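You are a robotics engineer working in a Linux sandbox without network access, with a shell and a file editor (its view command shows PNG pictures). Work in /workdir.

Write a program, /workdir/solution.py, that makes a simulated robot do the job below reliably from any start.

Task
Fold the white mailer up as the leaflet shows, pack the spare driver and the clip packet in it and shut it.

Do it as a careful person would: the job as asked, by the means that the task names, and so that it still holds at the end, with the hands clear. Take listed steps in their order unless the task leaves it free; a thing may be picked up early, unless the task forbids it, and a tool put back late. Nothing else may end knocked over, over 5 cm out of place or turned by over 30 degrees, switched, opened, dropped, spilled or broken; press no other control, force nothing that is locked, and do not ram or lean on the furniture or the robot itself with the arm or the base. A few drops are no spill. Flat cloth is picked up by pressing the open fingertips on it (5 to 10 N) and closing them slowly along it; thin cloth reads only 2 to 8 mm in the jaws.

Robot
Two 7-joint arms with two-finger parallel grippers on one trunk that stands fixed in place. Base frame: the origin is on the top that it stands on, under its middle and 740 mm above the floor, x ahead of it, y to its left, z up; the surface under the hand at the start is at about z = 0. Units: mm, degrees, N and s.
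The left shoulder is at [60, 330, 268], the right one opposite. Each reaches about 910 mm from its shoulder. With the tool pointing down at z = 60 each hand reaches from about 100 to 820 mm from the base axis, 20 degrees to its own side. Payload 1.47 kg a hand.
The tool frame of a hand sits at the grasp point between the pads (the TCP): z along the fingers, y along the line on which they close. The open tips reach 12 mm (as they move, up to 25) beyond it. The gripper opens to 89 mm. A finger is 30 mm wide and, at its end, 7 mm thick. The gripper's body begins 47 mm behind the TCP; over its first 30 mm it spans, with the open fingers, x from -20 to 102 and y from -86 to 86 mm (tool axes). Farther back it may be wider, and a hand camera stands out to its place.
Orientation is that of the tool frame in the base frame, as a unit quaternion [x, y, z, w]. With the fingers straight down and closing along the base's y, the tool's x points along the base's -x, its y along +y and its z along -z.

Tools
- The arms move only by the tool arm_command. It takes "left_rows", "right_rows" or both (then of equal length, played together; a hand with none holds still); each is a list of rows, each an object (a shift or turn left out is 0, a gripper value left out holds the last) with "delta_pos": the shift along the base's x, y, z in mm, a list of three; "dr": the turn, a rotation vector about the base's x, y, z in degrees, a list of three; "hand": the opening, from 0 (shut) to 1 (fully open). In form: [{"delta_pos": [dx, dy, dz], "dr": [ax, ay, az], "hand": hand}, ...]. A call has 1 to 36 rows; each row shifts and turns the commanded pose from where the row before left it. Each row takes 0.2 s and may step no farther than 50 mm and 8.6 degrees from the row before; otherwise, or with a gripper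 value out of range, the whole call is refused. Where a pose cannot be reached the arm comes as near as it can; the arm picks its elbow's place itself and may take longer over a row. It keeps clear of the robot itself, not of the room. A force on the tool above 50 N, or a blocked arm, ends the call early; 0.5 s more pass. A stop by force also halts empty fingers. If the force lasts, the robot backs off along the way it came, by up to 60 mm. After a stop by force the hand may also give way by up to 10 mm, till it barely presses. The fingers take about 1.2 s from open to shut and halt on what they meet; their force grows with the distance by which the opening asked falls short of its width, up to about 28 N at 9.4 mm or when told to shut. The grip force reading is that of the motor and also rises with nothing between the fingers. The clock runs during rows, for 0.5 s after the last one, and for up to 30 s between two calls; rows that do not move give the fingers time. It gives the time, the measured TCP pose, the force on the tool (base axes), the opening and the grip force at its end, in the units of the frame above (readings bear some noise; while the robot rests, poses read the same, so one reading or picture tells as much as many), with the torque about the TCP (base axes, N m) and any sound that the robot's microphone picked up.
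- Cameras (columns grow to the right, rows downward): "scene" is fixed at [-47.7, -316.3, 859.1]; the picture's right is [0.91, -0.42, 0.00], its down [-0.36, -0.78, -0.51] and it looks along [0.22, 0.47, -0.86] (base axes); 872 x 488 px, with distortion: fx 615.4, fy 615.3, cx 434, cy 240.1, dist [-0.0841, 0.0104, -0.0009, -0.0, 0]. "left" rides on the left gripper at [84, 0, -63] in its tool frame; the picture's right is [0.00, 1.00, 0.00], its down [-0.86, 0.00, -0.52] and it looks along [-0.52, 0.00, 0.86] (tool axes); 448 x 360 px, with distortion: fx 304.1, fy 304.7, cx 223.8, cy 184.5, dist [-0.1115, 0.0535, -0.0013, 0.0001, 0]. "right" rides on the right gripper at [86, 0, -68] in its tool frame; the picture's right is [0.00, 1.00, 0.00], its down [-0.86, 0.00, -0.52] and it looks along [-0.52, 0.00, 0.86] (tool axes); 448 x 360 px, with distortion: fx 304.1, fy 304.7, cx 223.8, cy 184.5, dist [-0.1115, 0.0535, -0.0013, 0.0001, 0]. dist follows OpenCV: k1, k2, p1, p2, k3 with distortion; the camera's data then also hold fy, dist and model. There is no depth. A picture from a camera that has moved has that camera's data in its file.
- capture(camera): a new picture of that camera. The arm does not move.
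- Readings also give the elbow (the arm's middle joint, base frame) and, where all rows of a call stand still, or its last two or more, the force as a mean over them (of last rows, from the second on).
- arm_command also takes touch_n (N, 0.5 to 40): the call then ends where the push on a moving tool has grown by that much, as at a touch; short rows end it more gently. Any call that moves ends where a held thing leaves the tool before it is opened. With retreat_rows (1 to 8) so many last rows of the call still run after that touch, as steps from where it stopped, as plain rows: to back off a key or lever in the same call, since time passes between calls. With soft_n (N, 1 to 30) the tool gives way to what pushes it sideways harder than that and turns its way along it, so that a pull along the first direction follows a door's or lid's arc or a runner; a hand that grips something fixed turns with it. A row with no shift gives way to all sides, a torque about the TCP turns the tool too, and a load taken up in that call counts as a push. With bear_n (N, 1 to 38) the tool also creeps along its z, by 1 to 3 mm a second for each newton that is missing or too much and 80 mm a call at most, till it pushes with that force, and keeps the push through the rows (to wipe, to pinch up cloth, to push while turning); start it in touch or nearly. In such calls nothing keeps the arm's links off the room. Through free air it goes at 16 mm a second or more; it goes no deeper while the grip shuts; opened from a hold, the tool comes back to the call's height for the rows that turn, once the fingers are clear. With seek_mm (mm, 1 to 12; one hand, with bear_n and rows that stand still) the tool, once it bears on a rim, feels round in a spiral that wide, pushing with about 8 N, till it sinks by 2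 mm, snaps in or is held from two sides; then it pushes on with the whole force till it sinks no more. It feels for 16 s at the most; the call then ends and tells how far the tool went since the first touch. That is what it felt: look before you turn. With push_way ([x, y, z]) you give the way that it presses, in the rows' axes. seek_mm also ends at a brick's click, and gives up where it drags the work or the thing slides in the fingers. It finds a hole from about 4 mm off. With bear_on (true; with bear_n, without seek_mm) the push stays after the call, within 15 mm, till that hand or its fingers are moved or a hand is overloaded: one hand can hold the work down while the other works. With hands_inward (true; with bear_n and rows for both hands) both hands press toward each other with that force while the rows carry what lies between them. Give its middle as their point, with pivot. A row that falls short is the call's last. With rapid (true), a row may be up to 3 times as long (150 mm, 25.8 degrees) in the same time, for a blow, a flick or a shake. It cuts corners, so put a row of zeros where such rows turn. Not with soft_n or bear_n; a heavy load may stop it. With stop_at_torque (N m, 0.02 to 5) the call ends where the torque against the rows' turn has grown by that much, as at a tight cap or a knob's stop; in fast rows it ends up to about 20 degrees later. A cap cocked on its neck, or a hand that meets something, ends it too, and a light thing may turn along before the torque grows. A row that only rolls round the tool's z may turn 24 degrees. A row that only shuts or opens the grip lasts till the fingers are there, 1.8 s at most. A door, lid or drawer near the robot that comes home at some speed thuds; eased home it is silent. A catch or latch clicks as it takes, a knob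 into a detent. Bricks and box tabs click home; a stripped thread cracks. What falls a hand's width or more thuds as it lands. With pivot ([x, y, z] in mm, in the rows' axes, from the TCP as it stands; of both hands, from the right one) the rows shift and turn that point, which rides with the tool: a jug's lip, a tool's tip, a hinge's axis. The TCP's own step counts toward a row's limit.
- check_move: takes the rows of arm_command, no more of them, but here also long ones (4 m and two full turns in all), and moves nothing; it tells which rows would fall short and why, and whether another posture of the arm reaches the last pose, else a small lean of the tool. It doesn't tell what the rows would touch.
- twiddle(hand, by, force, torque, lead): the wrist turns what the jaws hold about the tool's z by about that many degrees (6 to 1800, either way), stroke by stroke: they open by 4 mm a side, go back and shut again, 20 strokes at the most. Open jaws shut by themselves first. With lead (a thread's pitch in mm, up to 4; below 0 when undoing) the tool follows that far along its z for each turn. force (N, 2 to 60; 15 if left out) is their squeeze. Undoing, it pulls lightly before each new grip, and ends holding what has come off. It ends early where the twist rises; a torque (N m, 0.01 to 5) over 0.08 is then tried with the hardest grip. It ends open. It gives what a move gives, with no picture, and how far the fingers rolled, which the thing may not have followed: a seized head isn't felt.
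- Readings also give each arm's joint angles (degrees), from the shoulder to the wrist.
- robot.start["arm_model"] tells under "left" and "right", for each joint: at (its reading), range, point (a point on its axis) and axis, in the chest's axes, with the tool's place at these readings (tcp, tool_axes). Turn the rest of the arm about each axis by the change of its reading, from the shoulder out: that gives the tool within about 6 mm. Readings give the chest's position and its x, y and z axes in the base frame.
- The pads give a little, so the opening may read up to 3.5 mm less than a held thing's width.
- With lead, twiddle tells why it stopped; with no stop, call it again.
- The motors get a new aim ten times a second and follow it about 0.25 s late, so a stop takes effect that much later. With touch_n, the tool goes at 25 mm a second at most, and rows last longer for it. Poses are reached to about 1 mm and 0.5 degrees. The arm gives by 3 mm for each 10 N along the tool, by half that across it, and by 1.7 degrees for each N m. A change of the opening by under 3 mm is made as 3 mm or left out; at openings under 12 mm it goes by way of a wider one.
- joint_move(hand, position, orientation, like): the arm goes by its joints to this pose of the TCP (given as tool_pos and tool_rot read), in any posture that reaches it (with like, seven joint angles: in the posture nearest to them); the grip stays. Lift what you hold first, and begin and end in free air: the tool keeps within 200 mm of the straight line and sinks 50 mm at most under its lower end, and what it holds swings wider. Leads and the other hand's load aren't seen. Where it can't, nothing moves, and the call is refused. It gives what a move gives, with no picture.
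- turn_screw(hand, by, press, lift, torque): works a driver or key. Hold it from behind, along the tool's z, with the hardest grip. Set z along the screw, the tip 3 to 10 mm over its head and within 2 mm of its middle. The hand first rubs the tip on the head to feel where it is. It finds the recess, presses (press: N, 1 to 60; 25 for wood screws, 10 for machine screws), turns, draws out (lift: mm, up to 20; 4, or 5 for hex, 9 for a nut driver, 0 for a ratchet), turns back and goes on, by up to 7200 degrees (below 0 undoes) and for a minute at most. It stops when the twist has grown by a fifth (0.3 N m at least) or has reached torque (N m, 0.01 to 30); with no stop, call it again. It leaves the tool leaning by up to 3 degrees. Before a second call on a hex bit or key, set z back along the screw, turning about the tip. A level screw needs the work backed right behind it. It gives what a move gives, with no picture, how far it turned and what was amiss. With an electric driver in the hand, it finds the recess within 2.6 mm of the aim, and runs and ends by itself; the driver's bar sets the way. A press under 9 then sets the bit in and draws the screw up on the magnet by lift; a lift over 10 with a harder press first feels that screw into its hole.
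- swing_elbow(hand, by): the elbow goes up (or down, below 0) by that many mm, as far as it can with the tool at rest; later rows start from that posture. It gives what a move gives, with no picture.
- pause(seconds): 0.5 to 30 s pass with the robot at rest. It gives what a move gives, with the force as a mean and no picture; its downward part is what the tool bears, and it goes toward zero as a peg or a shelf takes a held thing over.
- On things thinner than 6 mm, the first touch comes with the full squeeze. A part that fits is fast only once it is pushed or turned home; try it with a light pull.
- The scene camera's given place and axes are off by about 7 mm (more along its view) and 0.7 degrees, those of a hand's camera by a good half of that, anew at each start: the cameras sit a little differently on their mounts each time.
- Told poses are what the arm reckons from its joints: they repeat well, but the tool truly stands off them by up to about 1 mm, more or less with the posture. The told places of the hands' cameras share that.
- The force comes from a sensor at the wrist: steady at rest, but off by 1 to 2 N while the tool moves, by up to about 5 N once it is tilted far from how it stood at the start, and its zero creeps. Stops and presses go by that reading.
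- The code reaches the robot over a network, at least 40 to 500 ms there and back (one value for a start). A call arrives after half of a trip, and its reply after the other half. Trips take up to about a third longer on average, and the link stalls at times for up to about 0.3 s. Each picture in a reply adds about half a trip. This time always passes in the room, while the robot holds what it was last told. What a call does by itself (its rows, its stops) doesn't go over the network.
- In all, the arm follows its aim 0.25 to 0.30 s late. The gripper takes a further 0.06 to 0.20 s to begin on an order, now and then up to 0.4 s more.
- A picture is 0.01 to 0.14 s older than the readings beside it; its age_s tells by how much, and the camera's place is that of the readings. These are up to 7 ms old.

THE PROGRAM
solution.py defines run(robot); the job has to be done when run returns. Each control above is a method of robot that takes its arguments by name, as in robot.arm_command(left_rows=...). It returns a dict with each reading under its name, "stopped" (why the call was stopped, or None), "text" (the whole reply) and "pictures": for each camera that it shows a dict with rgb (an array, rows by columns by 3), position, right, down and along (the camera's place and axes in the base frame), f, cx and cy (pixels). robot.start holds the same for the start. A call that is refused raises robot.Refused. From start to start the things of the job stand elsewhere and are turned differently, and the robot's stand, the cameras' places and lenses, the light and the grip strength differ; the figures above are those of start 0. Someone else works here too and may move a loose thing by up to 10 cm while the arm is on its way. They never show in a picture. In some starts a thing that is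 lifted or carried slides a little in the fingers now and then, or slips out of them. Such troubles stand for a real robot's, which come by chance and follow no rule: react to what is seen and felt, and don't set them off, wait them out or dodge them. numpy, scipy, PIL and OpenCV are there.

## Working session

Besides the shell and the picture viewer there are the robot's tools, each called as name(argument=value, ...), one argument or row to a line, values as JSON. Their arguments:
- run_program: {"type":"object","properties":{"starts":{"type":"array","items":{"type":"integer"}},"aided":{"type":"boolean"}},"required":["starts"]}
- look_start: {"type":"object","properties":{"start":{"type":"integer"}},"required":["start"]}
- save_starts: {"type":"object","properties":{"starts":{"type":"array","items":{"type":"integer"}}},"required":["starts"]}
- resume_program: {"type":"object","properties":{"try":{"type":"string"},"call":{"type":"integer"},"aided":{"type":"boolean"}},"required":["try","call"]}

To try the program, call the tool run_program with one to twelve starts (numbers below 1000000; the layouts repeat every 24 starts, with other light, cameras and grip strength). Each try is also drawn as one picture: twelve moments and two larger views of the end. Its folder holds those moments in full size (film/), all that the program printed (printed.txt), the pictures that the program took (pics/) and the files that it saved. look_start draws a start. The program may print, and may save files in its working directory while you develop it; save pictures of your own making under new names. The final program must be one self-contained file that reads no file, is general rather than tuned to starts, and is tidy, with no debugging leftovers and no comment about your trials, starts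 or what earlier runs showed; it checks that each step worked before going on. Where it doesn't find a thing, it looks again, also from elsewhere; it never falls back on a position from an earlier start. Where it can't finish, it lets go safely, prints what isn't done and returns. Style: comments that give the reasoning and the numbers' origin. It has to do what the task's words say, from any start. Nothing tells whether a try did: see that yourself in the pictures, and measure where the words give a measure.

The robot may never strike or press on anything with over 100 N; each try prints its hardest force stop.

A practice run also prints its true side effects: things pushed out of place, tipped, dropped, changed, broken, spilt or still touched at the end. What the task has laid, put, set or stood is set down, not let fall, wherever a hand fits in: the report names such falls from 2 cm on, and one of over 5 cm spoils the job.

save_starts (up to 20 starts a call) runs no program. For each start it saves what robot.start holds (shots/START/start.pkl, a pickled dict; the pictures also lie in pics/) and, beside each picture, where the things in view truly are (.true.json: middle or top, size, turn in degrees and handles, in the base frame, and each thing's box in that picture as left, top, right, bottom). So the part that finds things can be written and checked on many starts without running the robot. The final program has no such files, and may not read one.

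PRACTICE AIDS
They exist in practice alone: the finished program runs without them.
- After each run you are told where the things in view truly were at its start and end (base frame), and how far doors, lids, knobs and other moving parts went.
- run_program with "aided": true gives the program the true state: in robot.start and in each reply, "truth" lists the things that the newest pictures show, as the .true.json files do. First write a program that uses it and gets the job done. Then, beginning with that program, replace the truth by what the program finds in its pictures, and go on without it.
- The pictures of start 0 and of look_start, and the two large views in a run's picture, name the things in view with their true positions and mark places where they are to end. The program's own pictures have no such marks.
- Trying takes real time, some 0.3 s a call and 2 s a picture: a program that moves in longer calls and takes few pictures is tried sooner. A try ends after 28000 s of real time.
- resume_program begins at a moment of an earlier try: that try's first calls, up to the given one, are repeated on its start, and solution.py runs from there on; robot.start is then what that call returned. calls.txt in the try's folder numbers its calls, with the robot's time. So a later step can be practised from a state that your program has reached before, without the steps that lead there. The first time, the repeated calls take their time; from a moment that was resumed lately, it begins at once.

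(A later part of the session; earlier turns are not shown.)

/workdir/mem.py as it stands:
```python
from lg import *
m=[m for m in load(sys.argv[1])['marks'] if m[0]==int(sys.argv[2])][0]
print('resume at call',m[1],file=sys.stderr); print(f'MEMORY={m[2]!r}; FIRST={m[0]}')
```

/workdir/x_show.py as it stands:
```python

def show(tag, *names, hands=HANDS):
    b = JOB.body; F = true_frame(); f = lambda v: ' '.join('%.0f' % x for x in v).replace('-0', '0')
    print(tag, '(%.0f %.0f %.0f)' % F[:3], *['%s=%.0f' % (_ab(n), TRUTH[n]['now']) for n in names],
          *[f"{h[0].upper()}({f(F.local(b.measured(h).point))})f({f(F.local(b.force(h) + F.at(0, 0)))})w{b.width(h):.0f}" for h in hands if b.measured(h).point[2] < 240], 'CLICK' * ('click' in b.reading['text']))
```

```bash
cd /workdir && ls && wc -l core.py vision.py scene.py ways.py plan.py hands.py job.py dbg.py x1.py x_show.py mem.py && cat dbg.py | head -150
```

```text
all.sh
cam.py
core.py
dbg.py
ed.py
ev.py
hands.py
job.py
lay.py
lg.py
mem.py
mk.sh
mont.py
old
ops.py
p.py
pics
pl.py
plan.py
q.py
runs
scene.py
shots
sim.py
solution.py
start0
survey.pkl
t.py
t_ik.py
t_shape.py
v.py
vision.py
ways.py
x.py
x1.py
x_show.py
   386 core.py
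   299 vision.py
   184 scene.py
   221 ways.py
   184 plan.py
   284 hands.py
   364 job.py
   115 dbg.py
    27 x1.py
     5 x_show.py
     3 mem.py
  2072 total


# ---- development helpers
import pickle as _pickle, sys as _sys, time as _time, traceback as _tb
_T0 = _time.time()
TRUTH, SHOWN, LOG, LOOKS = {}, {}, [], []
np.set_printoptions(precision=1, suppress=True, linewidth=200)
NAMES = {'front': 'front wall', 'back': 'back wall', 'lid': 'lid', 'tuck': 'tuck flap'}
for _s, _h in SIDE_HAND.items():
    NAMES.update({(a, _s): f'{_h} {b}' for a, b in (('front ear',) * 2, ('back ear',) * 2, ('wing', 'lid wing'), ('outer', 'outer wall'), ('rim', 'wall top'), ('inner', 'inner wall'))})
_ab = lambda n: ''.join(x[0] for x in n.split())


def true_frame(name='white mailer'):
    t = TRUTH[name]
    return Frame(t['centre'][0], t['centre'][1], t['yaw'])


def snapshot():
    return {n: t['now'] if 'now' in t else (*t['centre'], t['yaw'], t.get('tilt', 0)) for n, t in TRUTH.items() if n != 'inside'}


class Spy:
    def __init__(s, robot):
        s.robot = robot; s.start = robot.start; s.Refused = robot.Refused; s.sim = type(robot).__name__ == 'Sim'; s.calls = 0; s.note(robot.start)
    def note(s, r):
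        s.fresh = set()
        for t in r.get('truth', []):
            n = t['name'].replace('white mailer ', ''); TRUTH[n] = t; s.fresh.add(n)
        return r
    def __getattr__(s, name):
        def call(**kw):
            r = s.note(getattr(s.robot, name)(**kw)); s.calls += 1
            extra = ' '.join(l[:200] for l in r.get('text', '').split('\n') if l and not l.startswith(('stops so far', 'time', 'left_', 'right_', 'chest', 'left joints', 'right joints'))) if name != 'capture' else ''
            where = [f for f in _tb.extract_stack() if f.name not in ('call', 'play', 'move', 'go', 'run', '<module>', '<lambda>', 'wrapped', '_run_code', '_run_module_as_main', '<genexpr>', '_track')]
            LOG.append(dict(n=s.calls, name=name, where='/'.join(f.name for f in where), extra=extra, truth=snapshot(), fresh=s.fresh, aim={h: tuple(JOB.body.aim[h].point) for h in HANDS},
                            r={k: v for k, v in r.items() if k.startswith(('time', 'left_', 'right_'))}))
            return r
        return call


def state():
    if 'white mailer' not in TRUTH: return f"#{JOB.body.robot.calls} {JOB.body.reading['time']:.0f}s"
    m = TRUTH['white mailer']
    return ' '.join([f"#{JOB.body.robot.calls} {JOB.body.reading['time']:.0f}s ({m['centre'][0]:.0f} {m['centre'][1]:.0f} {m['yaw']:.0f}{' t%d' % m['tilt'] if m['tilt'] else ''})",
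                     *[f"{_ab(n)}={t['now']:.0f}" for n, t in sorted(TRUTH.items()) if abs(t.get('now', 0) - SHOWN.get(n, 0)) > 2.5 and not SHOWN.update({n: t['now']})]])


def save():
    _pickle.dump(dict(log=LOG, looks=LOOKS, marks=MARKS), open(LOGFILE, 'wb'))


MARKS = []
LOGFILE = 'log.pkl'
_view, _plain_track, _steps, _init, _run = Scene.view, Scene.track, Job.steps, Job.__init__, run


def _logged_view(self, hand):
    v = _view(self, hand); v.index = len(LOOKS)
    LOOKS.append(dict(n=self.body.robot.calls, hand=hand, pic={**v.picture, 'rgb': cv2.imencode('.png', np.asarray(v.picture['rgb'], np.uint8))[1]}, balls=v.robot_balls, error=v.camera.error.copy(), tint=v.camera.table_tint,
                      truth=snapshot(), fresh=self.body.robot.fresh, where=LOG[-1]['where'], frame=self.mailer.frame and tuple(self.mailer.frame), angles=dict(self.mailer.angles)))
    return v


def _track(self, views, creases):
    ok = _plain_track(self, views, creases); m = self.mailer
    LOOKS[views[-1].index].update(creases=creases, ok=ok, got=(tuple(m.frame), dict(m.angles)), views=[v.index for v in views])
    if TRUE_TRACK and m.angles['back'] > 10:
        m.frame = true_frame(); m.angles.update({c: TRUTH[NAMES[c]]['now'] for c in creases if NAMES[c] in self.body.robot.fresh}); return True
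    return ok


def memory(job):
    s = job.scene
    return dict(cams={h: (c.error.tolist(), float(c.table_tint)) for h, c in s.cameras.items()}, frame=tuple(map(float, s.mailer.frame)), angles={k: float(v) for k, v in s.mailer.angles.items()},
                leaflet=s.leaflet.frame and tuple(map(float, s.leaflet.frame)), table=s.table.tolist(), items=[(i.frame and tuple(map(float, i.frame)), i.size.tolist()) for i in s.items],
                plan=(tuple(map(float, job.plan.work)), tuple(map(float, job.plan.staging)), job.plan.holder), near=job.near, holds={h: v.name for h, v in job.holds.items()})


def recall(job, m):
    s = job.scene
    for h, (e, t) in m['cams'].items(): s.cameras[h].error = np.array(e); s.cameras[h].table_tint = t
    s.mailer.frame = Frame(*m['frame'][:3]); s.mailer.angles = m['angles']; s.leaflet.frame = m['leaflet'] and Frame(*m['leaflet'][:3]); s.table = np.array(m['table'])
    for i, (f, z) in zip(s.items, m['items']): i.frame = f and Frame(*f[:3]); i.size = np.array(z)
    job.plan = Plan(Frame(*m['plan'][0][:3]), Frame(*m['plan'][1][:3]), m['plan'][2]); job.near = m['near']; job.let_go()


def _logged_steps(self):
    def wrap_step(index, name, step):
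        def wrapped():
            try: step(); MARKS.append((index + 1, self.body.robot.calls, memory(self)))
            finally:
                print(index, state(), *([f'plan {np.array(self.plan.work[:3])} {np.array(self.plan.staging[:3])} {self.plan.holder} {self.near}'] if index == 0 and self.plan else [])); save()
                if self.body.robot.sim: print('      ', self.body.robot.robot.report()); self.body.robot.robot.draw(name)
        return name, wrapped
    return [wrap_step(i, *s) for i, s in enumerate(_steps(self))][FIRST:LAST]


def _spied_init(self, robot):
    global JOB
    JOB = self; _init(self, Spy(robot))
    if MEMORY: recall(self, MEMORY)


def print(*a, _p=print): _p(*(a[:1] if a[0] == 'Not done:' else a))


def run(robot):
    try: _run(robot)
    finally:
        JOB.body.robot.capture(camera='scene'); print('end', state(), round(_time.time() - _T0)); save()


Scene.view, Scene.track, Job.steps, Job.__init__ = _logged_view, _track, _logged_steps, _spied_init
TRUE_TRACK, FIRST, LAST, MEMORY = False, 0, None, None
```

```bash
cd /workdir && cat x1.py x_show.py mem.py mk.sh | head -150
```

```text
def closing2(box):
    def astride(lid, tuck, front, rear=0, width=0):
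        tip = lid_point(lid, tuck, front, CARD / 2)
        span = lid_point(lid, tuck, -rear, CARD / 2) - tip if rear else vec(width, 0)
        return box.way(20, *tip, 180, -90, azimuth(span), np.linalg.norm(span), pad=-90)
    sweep = [box.way(20, y, z, 180, width=50, pad=-90) for y, z in ((85, 228), (85, 184), (24, 184))]
    sweep += [astride(*pose, width=width) for *pose, width in ((0, 65, 41, 56), (0, 85, 40, 56), (0, 100, 38, 50), (2, 112, 36, 40))]
    lead = [astride(*pose) for pose in ((10, 114, 31, 22), (22, 114, 30, 28), (36, 114, 30, 34), (50, 114, 30, 36), (60, 114, 30, 36), (68, 114, 30, 36), (75, 113, 20, 42), (80, 105, 12, 46))]
    home = [box.way(20, *lid_point(lid, 0, -rear, CARD / 2), 180, -90, lean, width, pad=90)
            for lid, rear, width, lean in ((82, 40, 50, -10), (84, 28, 10, -10), (88, 24, 10, -2))]
    return sweep, lead, home

def shut_lid(self, side):
    body, hand = self.body, SIDE_HAND[side]
    sh = lambda t: show(t, 'lid', 'tuck flap', hands=[hand])
    box = self.box(side); box = Frame(*box.at(0, DY)[:2], box.yaw, side)
    sweep, lead, home = closing2(box)
    body.go(hand, *sweep[:3], speed=80)
    free = body.force(hand)
    body.go(hand, *sweep[3:], speed=50); sh('sweep')
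    self.park(OTHER[hand]); sh('unclamp')
    for i, w in enumerate(lead + home):
        body.go(hand, w, speed=50); sh(i)
    body.push(hand, -UP, 12, 12, free); sh('push')
    body.wait(5)
    body.go(hand, body.aim[hand].at_height(150)); sh('up'); body.wait(30); body.robot.capture(camera=hand); sh('later')
Job.shut_lid = shut_lid

def show(tag, *names, hands=HANDS):
    b = JOB.body; F = true_frame(); f = lambda v: ' '.join('%.0f' % x for x in v).replace('-0', '0')
    print(tag, '(%.0f %.0f %.0f)' % F[:3], *['%s=%.0f' % (_ab(n), TRUTH[n]['now']) for n in names],
          *[f"{h[0].upper()}({f(F.local(b.measured(h).point))})f({f(F.local(b.force(h) + F.at(0, 0)))})w{b.width(h):.0f}" for h in hands if b.measured(h).point[2] < 240], 'CLICK' * ('click' in b.reading['text']))
from lg import *
m=[m for m in load(sys.argv[1])['marks'] if m[0]==int(sys.argv[2])][0]
print('resume at call',m[1],file=sys.stderr); print(f'MEMORY={m[2]!r}; FIRST={m[0]}')
#!/bin/bash
# mk.sh final | mk.sh 'python line' ...
cat core.py vision.py scene.py ways.py plan.py hands.py job.py > solution.py
[ "$1" = final ] && exit
cat dbg.py >> solution.py; for l in "$@"; do echo "$l" >> solution.py; done
```

```bash
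cd /workdir && cat core.py
```

```text
import contextlib
import itertools
import re
from collections import namedtuple

import cv2
import numpy as np
from scipy import ndimage
from scipy.optimize import least_squares
from scipy.spatial import ConvexHull
from scipy.spatial.distance import cdist
from scipy.spatial.transform import Rotation

HANDS = ('left', 'right')
OTHER = {'left': 'right', 'right': 'left'}
UP = np.array([0.0, 0.0, 1.0])
OPEN = 89.0             # widest opening of a gripper
ROW_TIME = 0.2
LEVER = 300.0           # mm that weigh as much as one radian when a posture is solved


class Trouble(Exception):
    """A step did not give the result that the next one needs."""


class Stopped(Trouble):
    """The robot ended a motion early."""


# ------------------------------------------------------------------ geometry

def vec(*v):
    return np.array(v, float)


def cos(deg):
    return np.cos(np.radians(deg))


def sin(deg):
    return np.sin(np.radians(deg))


def wrap(deg):
    return (deg + 180) % 360 - 180


def azimuth(v):
    return np.degrees(np.arctan2(v[1], v[0]))


def heading(deg):
    return vec(cos(deg), sin(deg), 0)


def turn(rotvec):
    """Rotation matrix of a rotation vector in degrees."""
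    return cv2.Rodrigues(np.radians(np.asarray(rotvec, float)))[0]


def turn_between(a, b):
    """Rotation vector, in degrees, that takes attitude a to attitude b."""
    return Rotation.from_matrix(b @ a.T).as_rotvec(degrees=True)


def attitude(camera, toward=0, lean=0):
    """Fingers down, the camera on the side of azimuth `camera`, the wrist leaning to azimuth `toward`."""
    return turn(heading(toward + 90) * lean) @ turn(UP * camera) @ np.diag([1.0, -1.0, -1.0])


def fingertip(width, side=0):
    """Tool coordinates of a pad's lower edge (side +-1) or of the point between both (side 0).

    The fingers swing on 55 mm links, so they reach 25 mm past the TCP when nearly shut and 12 mm when open.
    """
    return vec(0, side * width / 2, np.sqrt(55 ** 2 - (width / 2 - 9) ** 2) - 29.9)


class Way(namedtuple('Way', 'point rot width side', defaults=(0, 0))):
    """A waypoint: place of the fingertip named by `side`, attitude and opening of a hand."""

    @property
    def tcp(self):
        return self.point - self.rot @ fingertip(self.width, self.side)

    def by(self, side):
        """The same pose, told by another fingertip."""
        return Way(self.tcp + self.rot @ fingertip(self.width, side), self.rot, self.width, side)

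    def opened(self, width):
        """The same pose with another opening, which moves the fingertips."""
        return Way(self.tcp + self.rot @ fingertip(width), self.rot, width)

    def shifted(self, step):
        return self._replace(point=self.point + step)

    def at_height(self, z):
        return self.shifted(UP * (z - self.point[2]))


class Frame(namedtuple('Frame', 'x y yaw mirror', defaults=(1,))):
    """A frame on the table. With mirror -1 its x runs the other way, so one motion serves both sides."""

    def at(self, x, y, z=0.0):
        return vec(self.x, self.y, z) + heading(self.yaw) * x * self.mirror + heading(self.yaw + 90) * y

    def place(self, points):
        return (points * vec(self.mirror, 1, 1)) @ turn(UP * self.yaw).T + vec(self.x, self.y, 0)

    def local(self, points):
        return (points - vec(self.x, self.y, 0)) @ turn(UP * self.yaw) * vec(self.mirror, 1, 1)

    def bearing(self, deg):
        return self.yaw + (deg if self.mirror > 0 else 180 - deg)

    def moved(self, old, new):
        """This frame, fixed to a thing that has gone from one frame to another."""
        return Frame(*new.place(old.local(self.at(0, 0)))[:2], self.yaw + new.yaw - old.yaw, self.mirror)

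    def side(self, mirror):
        return self._replace(mirror=mirror)

    def way(self, x, y, z, camera, toward=0, lean=0, width=0, pad=None):
        """Waypoint in this frame; `pad` is the azimuth of the finger whose pad is to be at the point."""
        rot = attitude(self.bearing(camera), self.bearing(toward), lean)
        side = 0 if pad is None else np.sign(rot[:, 1] @ heading(self.bearing(pad)))
        return Way(self.at(x, y, z), rot, width, side)


# ------------------------------------------------------------------ the arms

# Which of an arm's balls make up its fixed column, its shoulder, and the parts from the forearm on.
COLUMN, SHOULDER, FOREARM = slice(6), slice(11), slice(20, None)
MOVING = slice(6, None)


class Arm:
    """Kinematics of one arm, to choose postures and to tell beforehand whether a pose has room."""

    def __init__(self, model, chest):
        self.zero = np.array(model['at'])
        self.limits = np.array(model['range'])
        self.points = np.array(model['point']) + chest
        self.axes = np.array(model['axis'])
        self.tcp = np.array(model['tcp']) + chest
        self.rot = Rotation.from_matrix(np.array(model['tool_axes']).T).as_matrix()
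        self.shoulder = self.points[1]

    def forward(self, joints):
        """Points and axes of the joints, place and attitude of the tool."""
        rot, shift, points, axes = np.eye(3), np.zeros(3), [], []
        for point, axis, angle in zip(self.points, self.axes, joints - self.zero):
            points.append(rot @ point + shift)
            axes.append(rot @ axis)
            rot = rot @ turn(axis * angle)
            shift = points[-1] - rot @ point
        return np.array(points), np.array(axes), rot @ self.tcp + shift, rot @ self.rot

    def way(self, joints, width):
        _, _, tcp, rot = self.forward(joints)
        return Way(tcp + rot @ fingertip(width), rot, width)

    def solve(self, way, joints):
        """The joint angles nearest to `joints` that reach a waypoint, or None."""
        for _ in range(25):
            points, axes, tcp, rot = self.forward(joints)
            miss = np.r_[(way.tcp - tcp) / LEVER, np.radians(turn_between(rot, way.rot))]
            if np.abs(miss).max() < 2e-3:
                return joints
            slope = np.c_[np.cross(axes, tcp - points) / LEVER, axes]
            step = np.degrees(slope @ np.linalg.solve(slope.T @ slope + 1e-4 * np.eye(6), miss))
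            joints = np.clip(joints + step * min(1, 25 / np.abs(step).max()), *self.limits.T)
        return None

    def ease(self, joints):
        """1 for a posture well clear of joint limits and singularities, falling to 0 at them."""
        points, axes, tcp, _ = self.forward(joints)
        weakest = np.linalg.svd(np.c_[np.cross(axes, tcp - points) / LEVER, axes])[1][-1]
        return min(1, weakest / 0.22, ((joints[:, None] - self.limits) * (1, -1)).min() / 14)

    def postures(self, ways):
        """Yields ease and joint angles along waypoints: with the elbow up, then swung farther and farther aside."""
        out = azimuth(ways[0].tcp - ways[0].rot[:, 2] * 250 - self.shoulder)
        roll = np.clip(wrap(out - azimuth(ways[0].rot[:, 0])), -160, 160)
        sense = np.sign(self.axes[0][2]) ** np.arange(1, 8)     # the arms count their roll joints oppositely
        for aside in (0, 30, -30, 60, -60):
            joints, path = sense * vec(out + aside, -20 - 0.4 * abs(aside), -aside, 130, 0, 70, roll), []
            for way in ways:
                joints = self.solve(way, joints)
                if joints is None:
                    break
                path.append(joints)
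            else:
                yield min(map(self.ease, path)) * (1 - abs(aside) / 600), path

    def balls(self, joints, width):
        """The arm and its hand as balls (x, y, z, radius), sized from pictures: the links are cranked sideways."""
        points, axes, tcp, rot = self.forward(joints)
        shoulder, elbow, wrist = points[1::2]
        first, second, third = -np.sign(shoulder[1]) * axes[1::2]
        upper = axes[2] * np.sign(axes[2] @ (elbow - shoulder))
        fore = axes[4] * np.sign(axes[4] @ (wrist - elbow))
        head = tcp - rot[:, 2] * 247
        corners = ((shoulder, 5), (shoulder + first * 100, 2), (shoulder + first * 100 + upper * 110, 2),
                   (shoulder + upper * 115, 2), (shoulder + upper * 230, 2), (elbow, 1), (elbow - second * 72, 1),
                   (wrist - fore * 250, 3), (wrist - fore * 150, 2), (wrist - fore * 100 - third * 72, 1),
                   (wrist - third * 78, 2), (wrist + third * 18, 2), (head, 2), (tcp - rot[:, 2] * 125, 3))
        chain = [shoulder * vec(1, 1, 0)]
        for corner, count in corners:
            chain += list(chain[-1] + (corner - chain[-1]) * np.arange(1, count + 1)[:, None] / count)
        radii = np.r_[65, np.linspace(48, 42, len(chain) - 1)]
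        return np.vstack([np.c_[chain, radii], hand_balls(Way(tcp + rot @ fingertip(width), rot, width))])


def hand_balls(way):
    """Fingers, knuckles, body and camera of a gripper as balls, sized from its drawing and its pictures."""
    half = way.width / 2
    rows = [(x, s * y, back, r) for s in (-1, 1) for x, y, back, r in (
        (-9, half + 3, 7, 7), (9, half + 3, 7, 7), (0, half + 4, 28, 16), (0, half + 18, 52, 16),
        (0, 38 + 0.85 * half, 68, 13), (0, 28, 92, 25), (0, 25, 122, 32))]
    rows += [(52, 0, 142, 16), (90, 0, 108, 26), (-40, 0, 124, 21), (-40, 0, 144, 21)]
    rows = np.array(rows)
    return np.c_[way.by(0).point + (rows[:, :3] * vec(1, 1, -1)) @ way.rot.T, rows[:, 3]]


# The camera mast between the arms, with its foot and the bracket over it.
MAST = np.array([(0, 0, 20, 52), (0, 0, 60, 45), (35, 0, 110, 33), (-25, 0, 110, 35), (-85, 0, 110, 40),
                 *[(0, 0, z, 30) for z in range(140, 750, 20)]], float)


def gap(a, b):
    """Least distance between two sets of balls."""
    return (cdist(a[:, :3], b[:, :3]) - a[:, 3:] - b[:, 3]).min()


class Body:
    """Moves the hands along waypoints and keeps the latest readings."""

    def __init__(self, robot):
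        self.robot = robot
        self.reading = robot.start
        self.clicks = 0
        chest = np.array(robot.start['chest position'])
        self.arm = {h: Arm(robot.start['arm_model'][h], chest) for h in HANDS}
        self.aim = {h: self.measured(h) for h in HANDS}     # where the hands are meant to be
        self.told = dict(self.aim)                          # where the robot counts its rows from

    def measured(self, hand):
        rot = Rotation.from_quat(self.reading[hand + '_tool_rot']).as_matrix()
        width = self.width(hand)
        return Way(self.reading[hand + '_tool_pos'] + rot @ fingertip(width), rot, width)

    def width(self, hand):
        return float(np.clip(self.reading[hand + '_grip_width'], 0, OPEN))

    def force(self, hand):
        return np.array(self.reading[hand + '_contact_force'])

    def joints(self, hand):
        return np.array(self.reading[hand + '_joint angles'])

    def balls(self, hand):
        return self.arm[hand].balls(self.joints(hand), self.width(hand))

    def call(self, control, **arguments):
        try:
            self.reading = control(**arguments)
        except self.robot.Refused as refusal:
            raise Trouble(str(refusal)) from refusal
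        self.clicks += 'click' in self.reading['text']

    def halt(self):
        """After any stop the robot counts on from the measured poses of both hands."""
        self.aim = {h: self.measured(h).opened(self.aim[h].width) for h in HANDS}
        self.told = dict(self.aim)
        raise Stopped(self.reading['stopped'] or 'a pose is out of reach')

    def move(self, paths, speed=150, spin=40, **options):
        """Play the waypoints of one or both hands together, at `speed` mm/s and `spin` degrees/s at most."""
        poses = {h: [self.aim[h]] for h in HANDS}
        for i in range(max(map(len, paths.values()))):
            legs, count = {}, 1
            for h in HANDS:
                end = paths[h][min(i, len(paths[h]) - 1)] if h in paths else self.aim[h]
                begin = poses[h][-1].by(end.side)
                legs[h] = begin, end, turn_between(begin.rot, end.rot)
                seconds = max(np.linalg.norm(end.point - begin.point) / speed,
                              np.linalg.norm(legs[h][2]) / spin, abs(end.width - begin.width) / 40)
                count = max(count, int(np.ceil(seconds / ROW_TIME - 1e-6)))
            for h, (begin, end, twist) in legs.items():
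                poses[h] += [Way(begin.point + (end.point - begin.point) * t, turn(twist * t) @ begin.rot,
                                 begin.width + (end.width - begin.width) * t, end.side)
                             for t in np.arange(1, count + 1) / count]
        self.play({h: p[1:] for h, p in poses.items()}, options)

    def play(self, poses, options):
        done, total, restarts = 0, len(poses['left']), 0
        while done < total:
            rows = {h: self.rows(self.told[h], poses[h][done:done + 36]) for h in HANDS}
            busy = [h for h in HANDS if any(rows[h])] or HANDS[:1]
            still = {'delta_pos': [0, 0, 0]}
            self.call(self.robot.arm_command, **options,
                      **{h + '_rows': [row or still for row in rows[h]] for h in busy})
            text = self.reading['text']
            stop = re.search(r'stopped in row (\d+)', text)
            done += int(stop.group(1)) if stop else len(rows['left'])
            self.aim = {h: poses[h][done - 1] for h in HANDS}
            self.told = dict(self.aim)
            if not self.reading['stopped'] and 'out of reach' not in text:
                continue
            restarts += 1
            if 'left the tool' not in text or restarts > 5:
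                self.halt()
            # That is also reported when a flap merely slides off a finger, so go on; the steps check their results.
            self.told = {h: self.measured(h) for h in HANDS}
            done -= 1

    @staticmethod
    def rows(last, poses):
        rows = []
        for pose in poses:
            step, twist, row = pose.tcp - last.tcp, turn_between(last.rot, pose.rot), {}
            if max(np.abs(step).max(), np.abs(twist).max()) > 1e-6:
                row.update(delta_pos=step.tolist(), dr=twist.tolist())
            if abs(pose.width - last.width) > 1e-6:
                row['hand'] = float(np.clip(pose.width / OPEN, 0, 1))
            rows.append(row)
            last = pose
        return rows

    def go(self, hand, *ways, **options):
        self.move({hand: ways}, **options)

    def grip(self, hand, width):
        """Open or shut the fingers where the hand stands; gives the opening that they came to."""
        self.call(self.robot.arm_command, **{hand + '_rows': [{'hand': width / OPEN}]})
        if self.reading['stopped']:
            self.told = {h: self.measured(h) for h in HANDS}
        for book in (self.aim, self.told):
            book[hand] = book[hand].opened(width)
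        return self.width(hand)

    def wait(self, seconds):
        self.call(self.robot.pause, seconds=seconds)

    def touches(self, hand, way, newtons):
        """Go slowly toward a waypoint until something is met; tells whether that happened."""
        try:
            self.go(hand, way, speed=15, touch_n=newtons)
        except Stopped:
            return True
        return False

    def push(self, hand, direction, newtons, limit, free):
        """Advance until the hand pushes that hard, `limit` mm at most; `free` is its force reading in free air.

        Arm and fingers give by about 1 mm for every 2 to 3 N, so steps of a third of the lack don't overshoot.
        """
        gone = 0
        while True:
            lack = newtons - (free - self.force(hand)) @ direction
            if lack < 0.15 * newtons or gone >= limit:
                return lack < 0.15 * newtons
            step = np.clip(lack / 2.8, 1, 7)
            self.go(hand, self.aim[hand].shifted(direction * step), speed=35)
            gone += step

    def press(self, hand, load, free, rounds=3):
        """In touch with something, bring the force that the hand exerts near the vector `load`.

        The arm yields slantwise to a push, so that a plain step in one direction builds up force across it too.
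        """
        for _ in range(rounds):
            lack = load - (free - self.force(hand))
            if np.linalg.norm(lack) < 2:
                break
            self.go(hand, self.aim[hand].shifted(np.clip(lack / 3, -4, 4)))
        return free - self.force(hand)

    def swing(self, hand, way, joints):
        """Go by the joints, in free air, which also undoes the drift of the elbow."""
        self.call(self.robot.joint_move, hand=hand, position=way.tcp.tolist(), like=joints.tolist(),
                  orientation=Rotation.from_matrix(way.rot).as_quat().tolist())
        self.aim[hand] = self.told[hand] = way.opened(self.aim[hand].width)
        if self.reading['stopped']:
            self.halt()
```

```bash
cd /workdir && cat ways.py
```

```text
# ------------------------------------------------------------------ the motions
# All are told in the frame of the mailer, with x toward the side of the hand that makes them, or in the frame
# of a crease. The numbers follow from the sizes of the panels and of a finger (30 wide, 6.5 thick).

FINGER = 6.5
PINCH = 28              # a flap is pinched this far from its crease
FLAT = 20               # a flap that stands lower than this many degrees has no room for a finger under it
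SIDE_HAND = {1: 'right', -1: 'left'}

# Flaps whose free edge can be picked up: middle of the crease; azimuth and length of the flap; the push on the
# edge at which friction lifts it against the crease; places along the crease that have a straight edge; and how
# far behind the crease the blank may be held down without another crease giving way first.
Handle = namedtuple('Handle', 'x y out length load offsets behind')
HANDLES = {'tuck': Handle(0, HALF_WIDTH + WALL + LID, 90, TUCK, 14, (0, 30, -30), (76,)),
           ('inner', 1): Handle(151, 0, 0, 65, 6, (0,), (90, 140, 190)),
           ('inner', -1): Handle(-151, 0, 180, 65, 6, (0,), (90, 140, 190)),
           'front': Handle(0, -HALF_WIDTH, -90, WALL, 14, (32, -32, 60, -60), (70,))}


def over(way, z):
    """The waypoint raised so that the lowest corner of its fingers is at height z."""
    drop = abs(way.rot[2, 0]) * 15 + abs(way.rot[2, 1]) * (way.width / 2 + FINGER)
    return way.by(0).at_height(z + drop)


def swung(way, pivot, rotvec):
    """The waypoint turned about an axis through `pivot`."""
    return way._replace(point=pivot + turn(rotvec) @ (way.point - pivot), rot=turn(rotvec) @ way.rot)


def carried(way, old, new):
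    """Where a hand that holds a thing has to be for it to go from one frame to another."""
    old, new = old.side(1), new.side(1)
    return way._replace(point=new.place(old.local(way.point)), rot=turn(UP * (new.yaw - old.yaw)) @ way.rot)


def hinge_frame(box, flap, along=0, camera=90):
    """Frame on a flap's crease: x out along the flap, y toward the camera, which is `camera` degrees from there."""
    x, y, out = HANDLES[flap][:3]
    place = box.at(*(vec(x, y, 0) + heading(out + 90) * along))[:2]
    if camera * box.mirror > 0:
        return Frame(*place, box.bearing(out), 1)
    return Frame(*place, box.bearing(out) - 180, -1)


def edge_way(hinge, out, z):
    """Shut fingers with their back `out` from the crease, leaning in a little so as to catch a 3 mm edge."""
    return hinge.way(out + FINGER, 0, z, 90, 180, 1.5)


def straddle_ways(hinge, length, angle=0):
    """One finger stays behind the crease while the other scoops up a flap that stands at about `angle`."""
    angle = max(0, angle - 10)
    out = length * cos(angle) + 6
    sweep = [(length * cos(a) + 1, length * sin(a) - 11) for a in (20, 34, 48) if a > angle]
    return [hinge.way(x, 0, z, 90, width=x + 10, pad=0)
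            for x, z in ((out, length + 5), (out, max(8, length * sin(angle) - 14)), *sweep, (10, length - 27))]


def lifted(way, hinge, radius, angle):
    """The hand that holds a flap upright while the panel before it, `radius` long, rises to that angle."""
    return way.shifted(radius * (heading(hinge.bearing(0)) * (cos(angle) - 1) + UP * sin(angle)))


def tuck_frame(box):
    """On the crease of the tuck flap, for the hand that comes from the far side."""
    return hinge_frame(box, 'tuck', 30)


def raising_way(box, angle):
    """Holds the tuck flap with back wall and lid in line at that angle; past the vertical the hand leans along."""
    hinge = tuck_frame(box)
    way = lifted(hinge.way(-0.1 * max(0, angle - 90), 0, PINCH + 6, 90), hinge, WALL + LID, angle)
    return swung(way, way.point - UP * PINCH, heading(box.yaw) * max(0, angle - 104) / 2)


def raising_ways(box, work):
    """The main poses of that hand; the last two are at the work place."""
    return [*straddle_ways(tuck_frame(box), TUCK, 50), raising_way(box, 45), raising_way(box, 88),
            *[raising_way(work.side(box.mirror), angle) for angle in (56, 141)]]


def floor_way(box):
    """Holds the floor down, clear of the rising back wall and its ear."""
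    return box.way(66, -12, 0, 0, 20, 5)


def brace_way(box):
    """Holds the floor down in line with the far hand's push on the edge of the front wall."""
    return box.way(-30, 6, 0, 5, 30, 16)


def pin_way(box):
    """Holds the flat side flap down with the fingers apart, so that the mailer can't turn about them."""
    return box.way(150, -3, 0, 0, width=40)


def far_pin_way(box):
    """The same with shut fingers, and so far out that the wing of the lid passes."""
    return box.way(168, -3, 0, 0, 0, 10)


def front_wall_ways(box):
    """Raise the front wall with the back of a finger, and push it over.

    The finger rises a little faster than the wall's edge: else friction would jam the edge on it.
    """
    def at(out, z):
        return box.way(-20, -HALF_WIDTH - out - FINGER - CARD / 2, z, 180)

    rise = [at(WALL * cos(a), WALL * sin(a) - overlap) for a, overlap in (
        (18, 15), (30, 13), (42, 11), (54, 10), (70, 9), (90, 9))]
    return [at(WALL + 8, 80), at(WALL + 8, 5), *rise], [at(50 * cos(a), CARD + 50 * sin(a)) for a in range(90, 143, 13)]


def front_grip_ways(box):
    """Over the front wall, astride it even if it leans out by 40 degrees, setting it upright, and away."""
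    return [box.way(x, y - HALF_WIDTH, z, 0, 0, 15, width, pad=90)
            for x, y, z, width in ((52, 12, 80, 60), (52, 12, 36, 60), (52, 5, 36, 10), (150, 0, 110, 30))]


def ear_ways(box, back):
    """Fold the front ear, hook the back ear forward, fold it. `back` is the angle of the back wall.

    Both are pushed to about 150 degrees and spring back to 85. Only one finger of the open hand goes behind the
    back ear, since the lid's wing is in the way of the rest.
    """
    def at(x, y, z=21, lean=0):
        return box.way(x, y, z, 0, 90, lean, pad=90)

    behind = np.interp(back, (58, 79), (84, 70))
    front = [at(x, y, 24) for x, y in ((126, -74), (126, -40), (116, -28), (96, -20), (70, -16), (46, -20))]
    hook = [over(box.way(x, y, 0, 0, 0, lean, 84, pad=90), 6) for x, y, lean in (
        (155, 20, 20), (155, behind, 20), (129, behind, 20), (127, 38, 20), (108, 16, 5), (150, 16, 5))]
    rear = [at(x, y, lean=10) for x, y in ((142, 0), (142, 38), (122, 33), (108, 25), (94, 21), (70, 19), (46, 24))]
    return (front, [at(70, -14), at(104, -16), at(150, -16), *hook, *rear],
            [at(70, 16, lean=6), at(104, 16), at(150, 16)])


def side_way(box, x, y, z, width=0, out=0, forward=18, pad=None):
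    """Camera to the front, jaws across a side wall; the wrist leans outward and, to clear the lid, forward."""
    way = box.way(x, y, z, -90, -90, forward, width, pad)
    return way._replace(rot=turn(heading(box.bearing(0) + 90) * out) @ way.rot)


def roll_ways(box):
    """The inner finger rolls the side flap up and over the ears; the outer one ends behind the wall."""
    def arc(angle, *more):
        return 90 + 84 * cos(angle), 4 + 84 * sin(angle), *more

    inner = ((180, 135, 30), (180, 60, 30), *[arc(a, 30) for a in (45, 58, 70, 82)], arc(94, 34, 4),
             arc(108, 44, 8), arc(122, 54, 12), (42, 61, 52, 10, 22), (47, 48, 40, 4, 28))
    outer = (86, 38, 32), (85.5, 33, 22), (85.5, 28, 11)
    return ([side_way(box, x, 22, *more, pad=180) for x, *more in inner]
            + [side_way(box, x, 22, z, width, forward=30, pad=0) for x, z, width in outer])


def clamp_ways(box):
    """Over a finished side wall, astride it, and out from under the other hand."""
    return [side_way(box, x, y, z, 30, forward=lean) for x, y, z, lean in (
        (EAR_X, -32, 86, 26), (EAR_X, -8, 37, 26), (200, -38, 110, 10))]


def wing_ways(box):
    """The front finger stays before the lid while the other brings the wing round; then they pinch it flat."""
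    return [box.way(x, y, z, 0, 0, 33, width, pad=-90) for x, y, z, width in (
        (122, 78, 110, 14), (122, 40, 110, 14), (116, 26, 110, 30), (100, 17, 112, 46), (78, 16, 118, 46),
        (58, 20, 124, 40), (57, 40, 124, 14))]


def lid_point(lid, tuck, along, off=0):
    """y and z of a point on the lid (`along` < 0) or the tuck flap, from their crease, `off` outside its middle."""
    def toward(angle):
        return vec(-sin(angle), cos(angle))

    slope = lid + (tuck if along > 0 else 0)
    return vec(HALF_WIDTH, WALL + CARD / 2) + LID * toward(lid) + along * toward(slope) + off * toward(slope - 90)


def tuck_way(box, lid, tuck, width=0):
    """Pinches the tuck flap from its free edge, with the lid and the flap at these angles."""
    return box.way(44, *lid_point(lid, tuck, PINCH), 180, -90, lid + tuck, width)


def closing_ways(box):
    """Sweep the tuck flap down; astride it and the lid, lead it in behind the front wall; push the lid home.

    The flap must be bent by over 107 degrees when it passes the wall.
    """
    def astride(lid, tuck, front, rear=0, width=0):
        tip = lid_point(lid, tuck, front, CARD / 2)
        span = lid_point(lid, tuck, -rear, CARD / 2) - tip if rear else vec(width, 0)
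        return box.way(20, *tip, 180, -90, azimuth(span), np.linalg.norm(span), pad=-90)

    sweep = [box.way(20, y, z, 180, width=50, pad=-90) for y, z in ((85, 228), (85, 184), (24, 184))]
    sweep += [astride(*pose, width=width) for *pose, width in (
        (0, 65, 41, 56), (0, 85, 40, 56), (0, 100, 38, 50), (2, 112, 36, 40))]
    lead = [astride(*pose) for pose in (
        (12, 113, 36, 24), (24, 113, 36, 30), (36, 113, 35, 36), (48, 114, 33, 36), (57, 114, 32, 36),
        (66, 108, 32, 40))]
    home = [box.way(20, *lid_point(lid, 0, -rear, CARD / 2), 180, -90, lean, width, pad=90)
            for lid, rear, width, lean in ((67, 40, 56, 0), (72, 34, 56, -18), (80, 28, 10, -18), (88, 24, 10, -2))]
    return sweep, lead, home


PACKING_LEAN = 14       # the wrist leans forward by this much in the box, so an item is taken with the same lean


def item_way(frame, size, camera, lean=PACKING_LEAN):
    """Jaws on an item, 10 mm below its top: on its long sides (camera 0 or 180) or on its ends."""
    return frame.way(0, 0, max(size[2] - 10, 2 + 15 * abs(sin(lean))), camera, camera, lean,
                     size[0] if camera % 180 else size[1])


def packing_ways(box, size):
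    """Over the box and in it, with 8 mm from the middle left for the inner finger; the knuckles lean off the wall."""
    low = side_way(box, 28, 2, size[2] - 10 + CARD + size[1] / 2 * sin(8), size[1], -8, PACKING_LEAN)
    low = low.shifted(heading(box.bearing(0)) * (39 - size[1]) / 2)
    return [low._replace(point=box.at(18, 2, 68 + size[2])), low]
```

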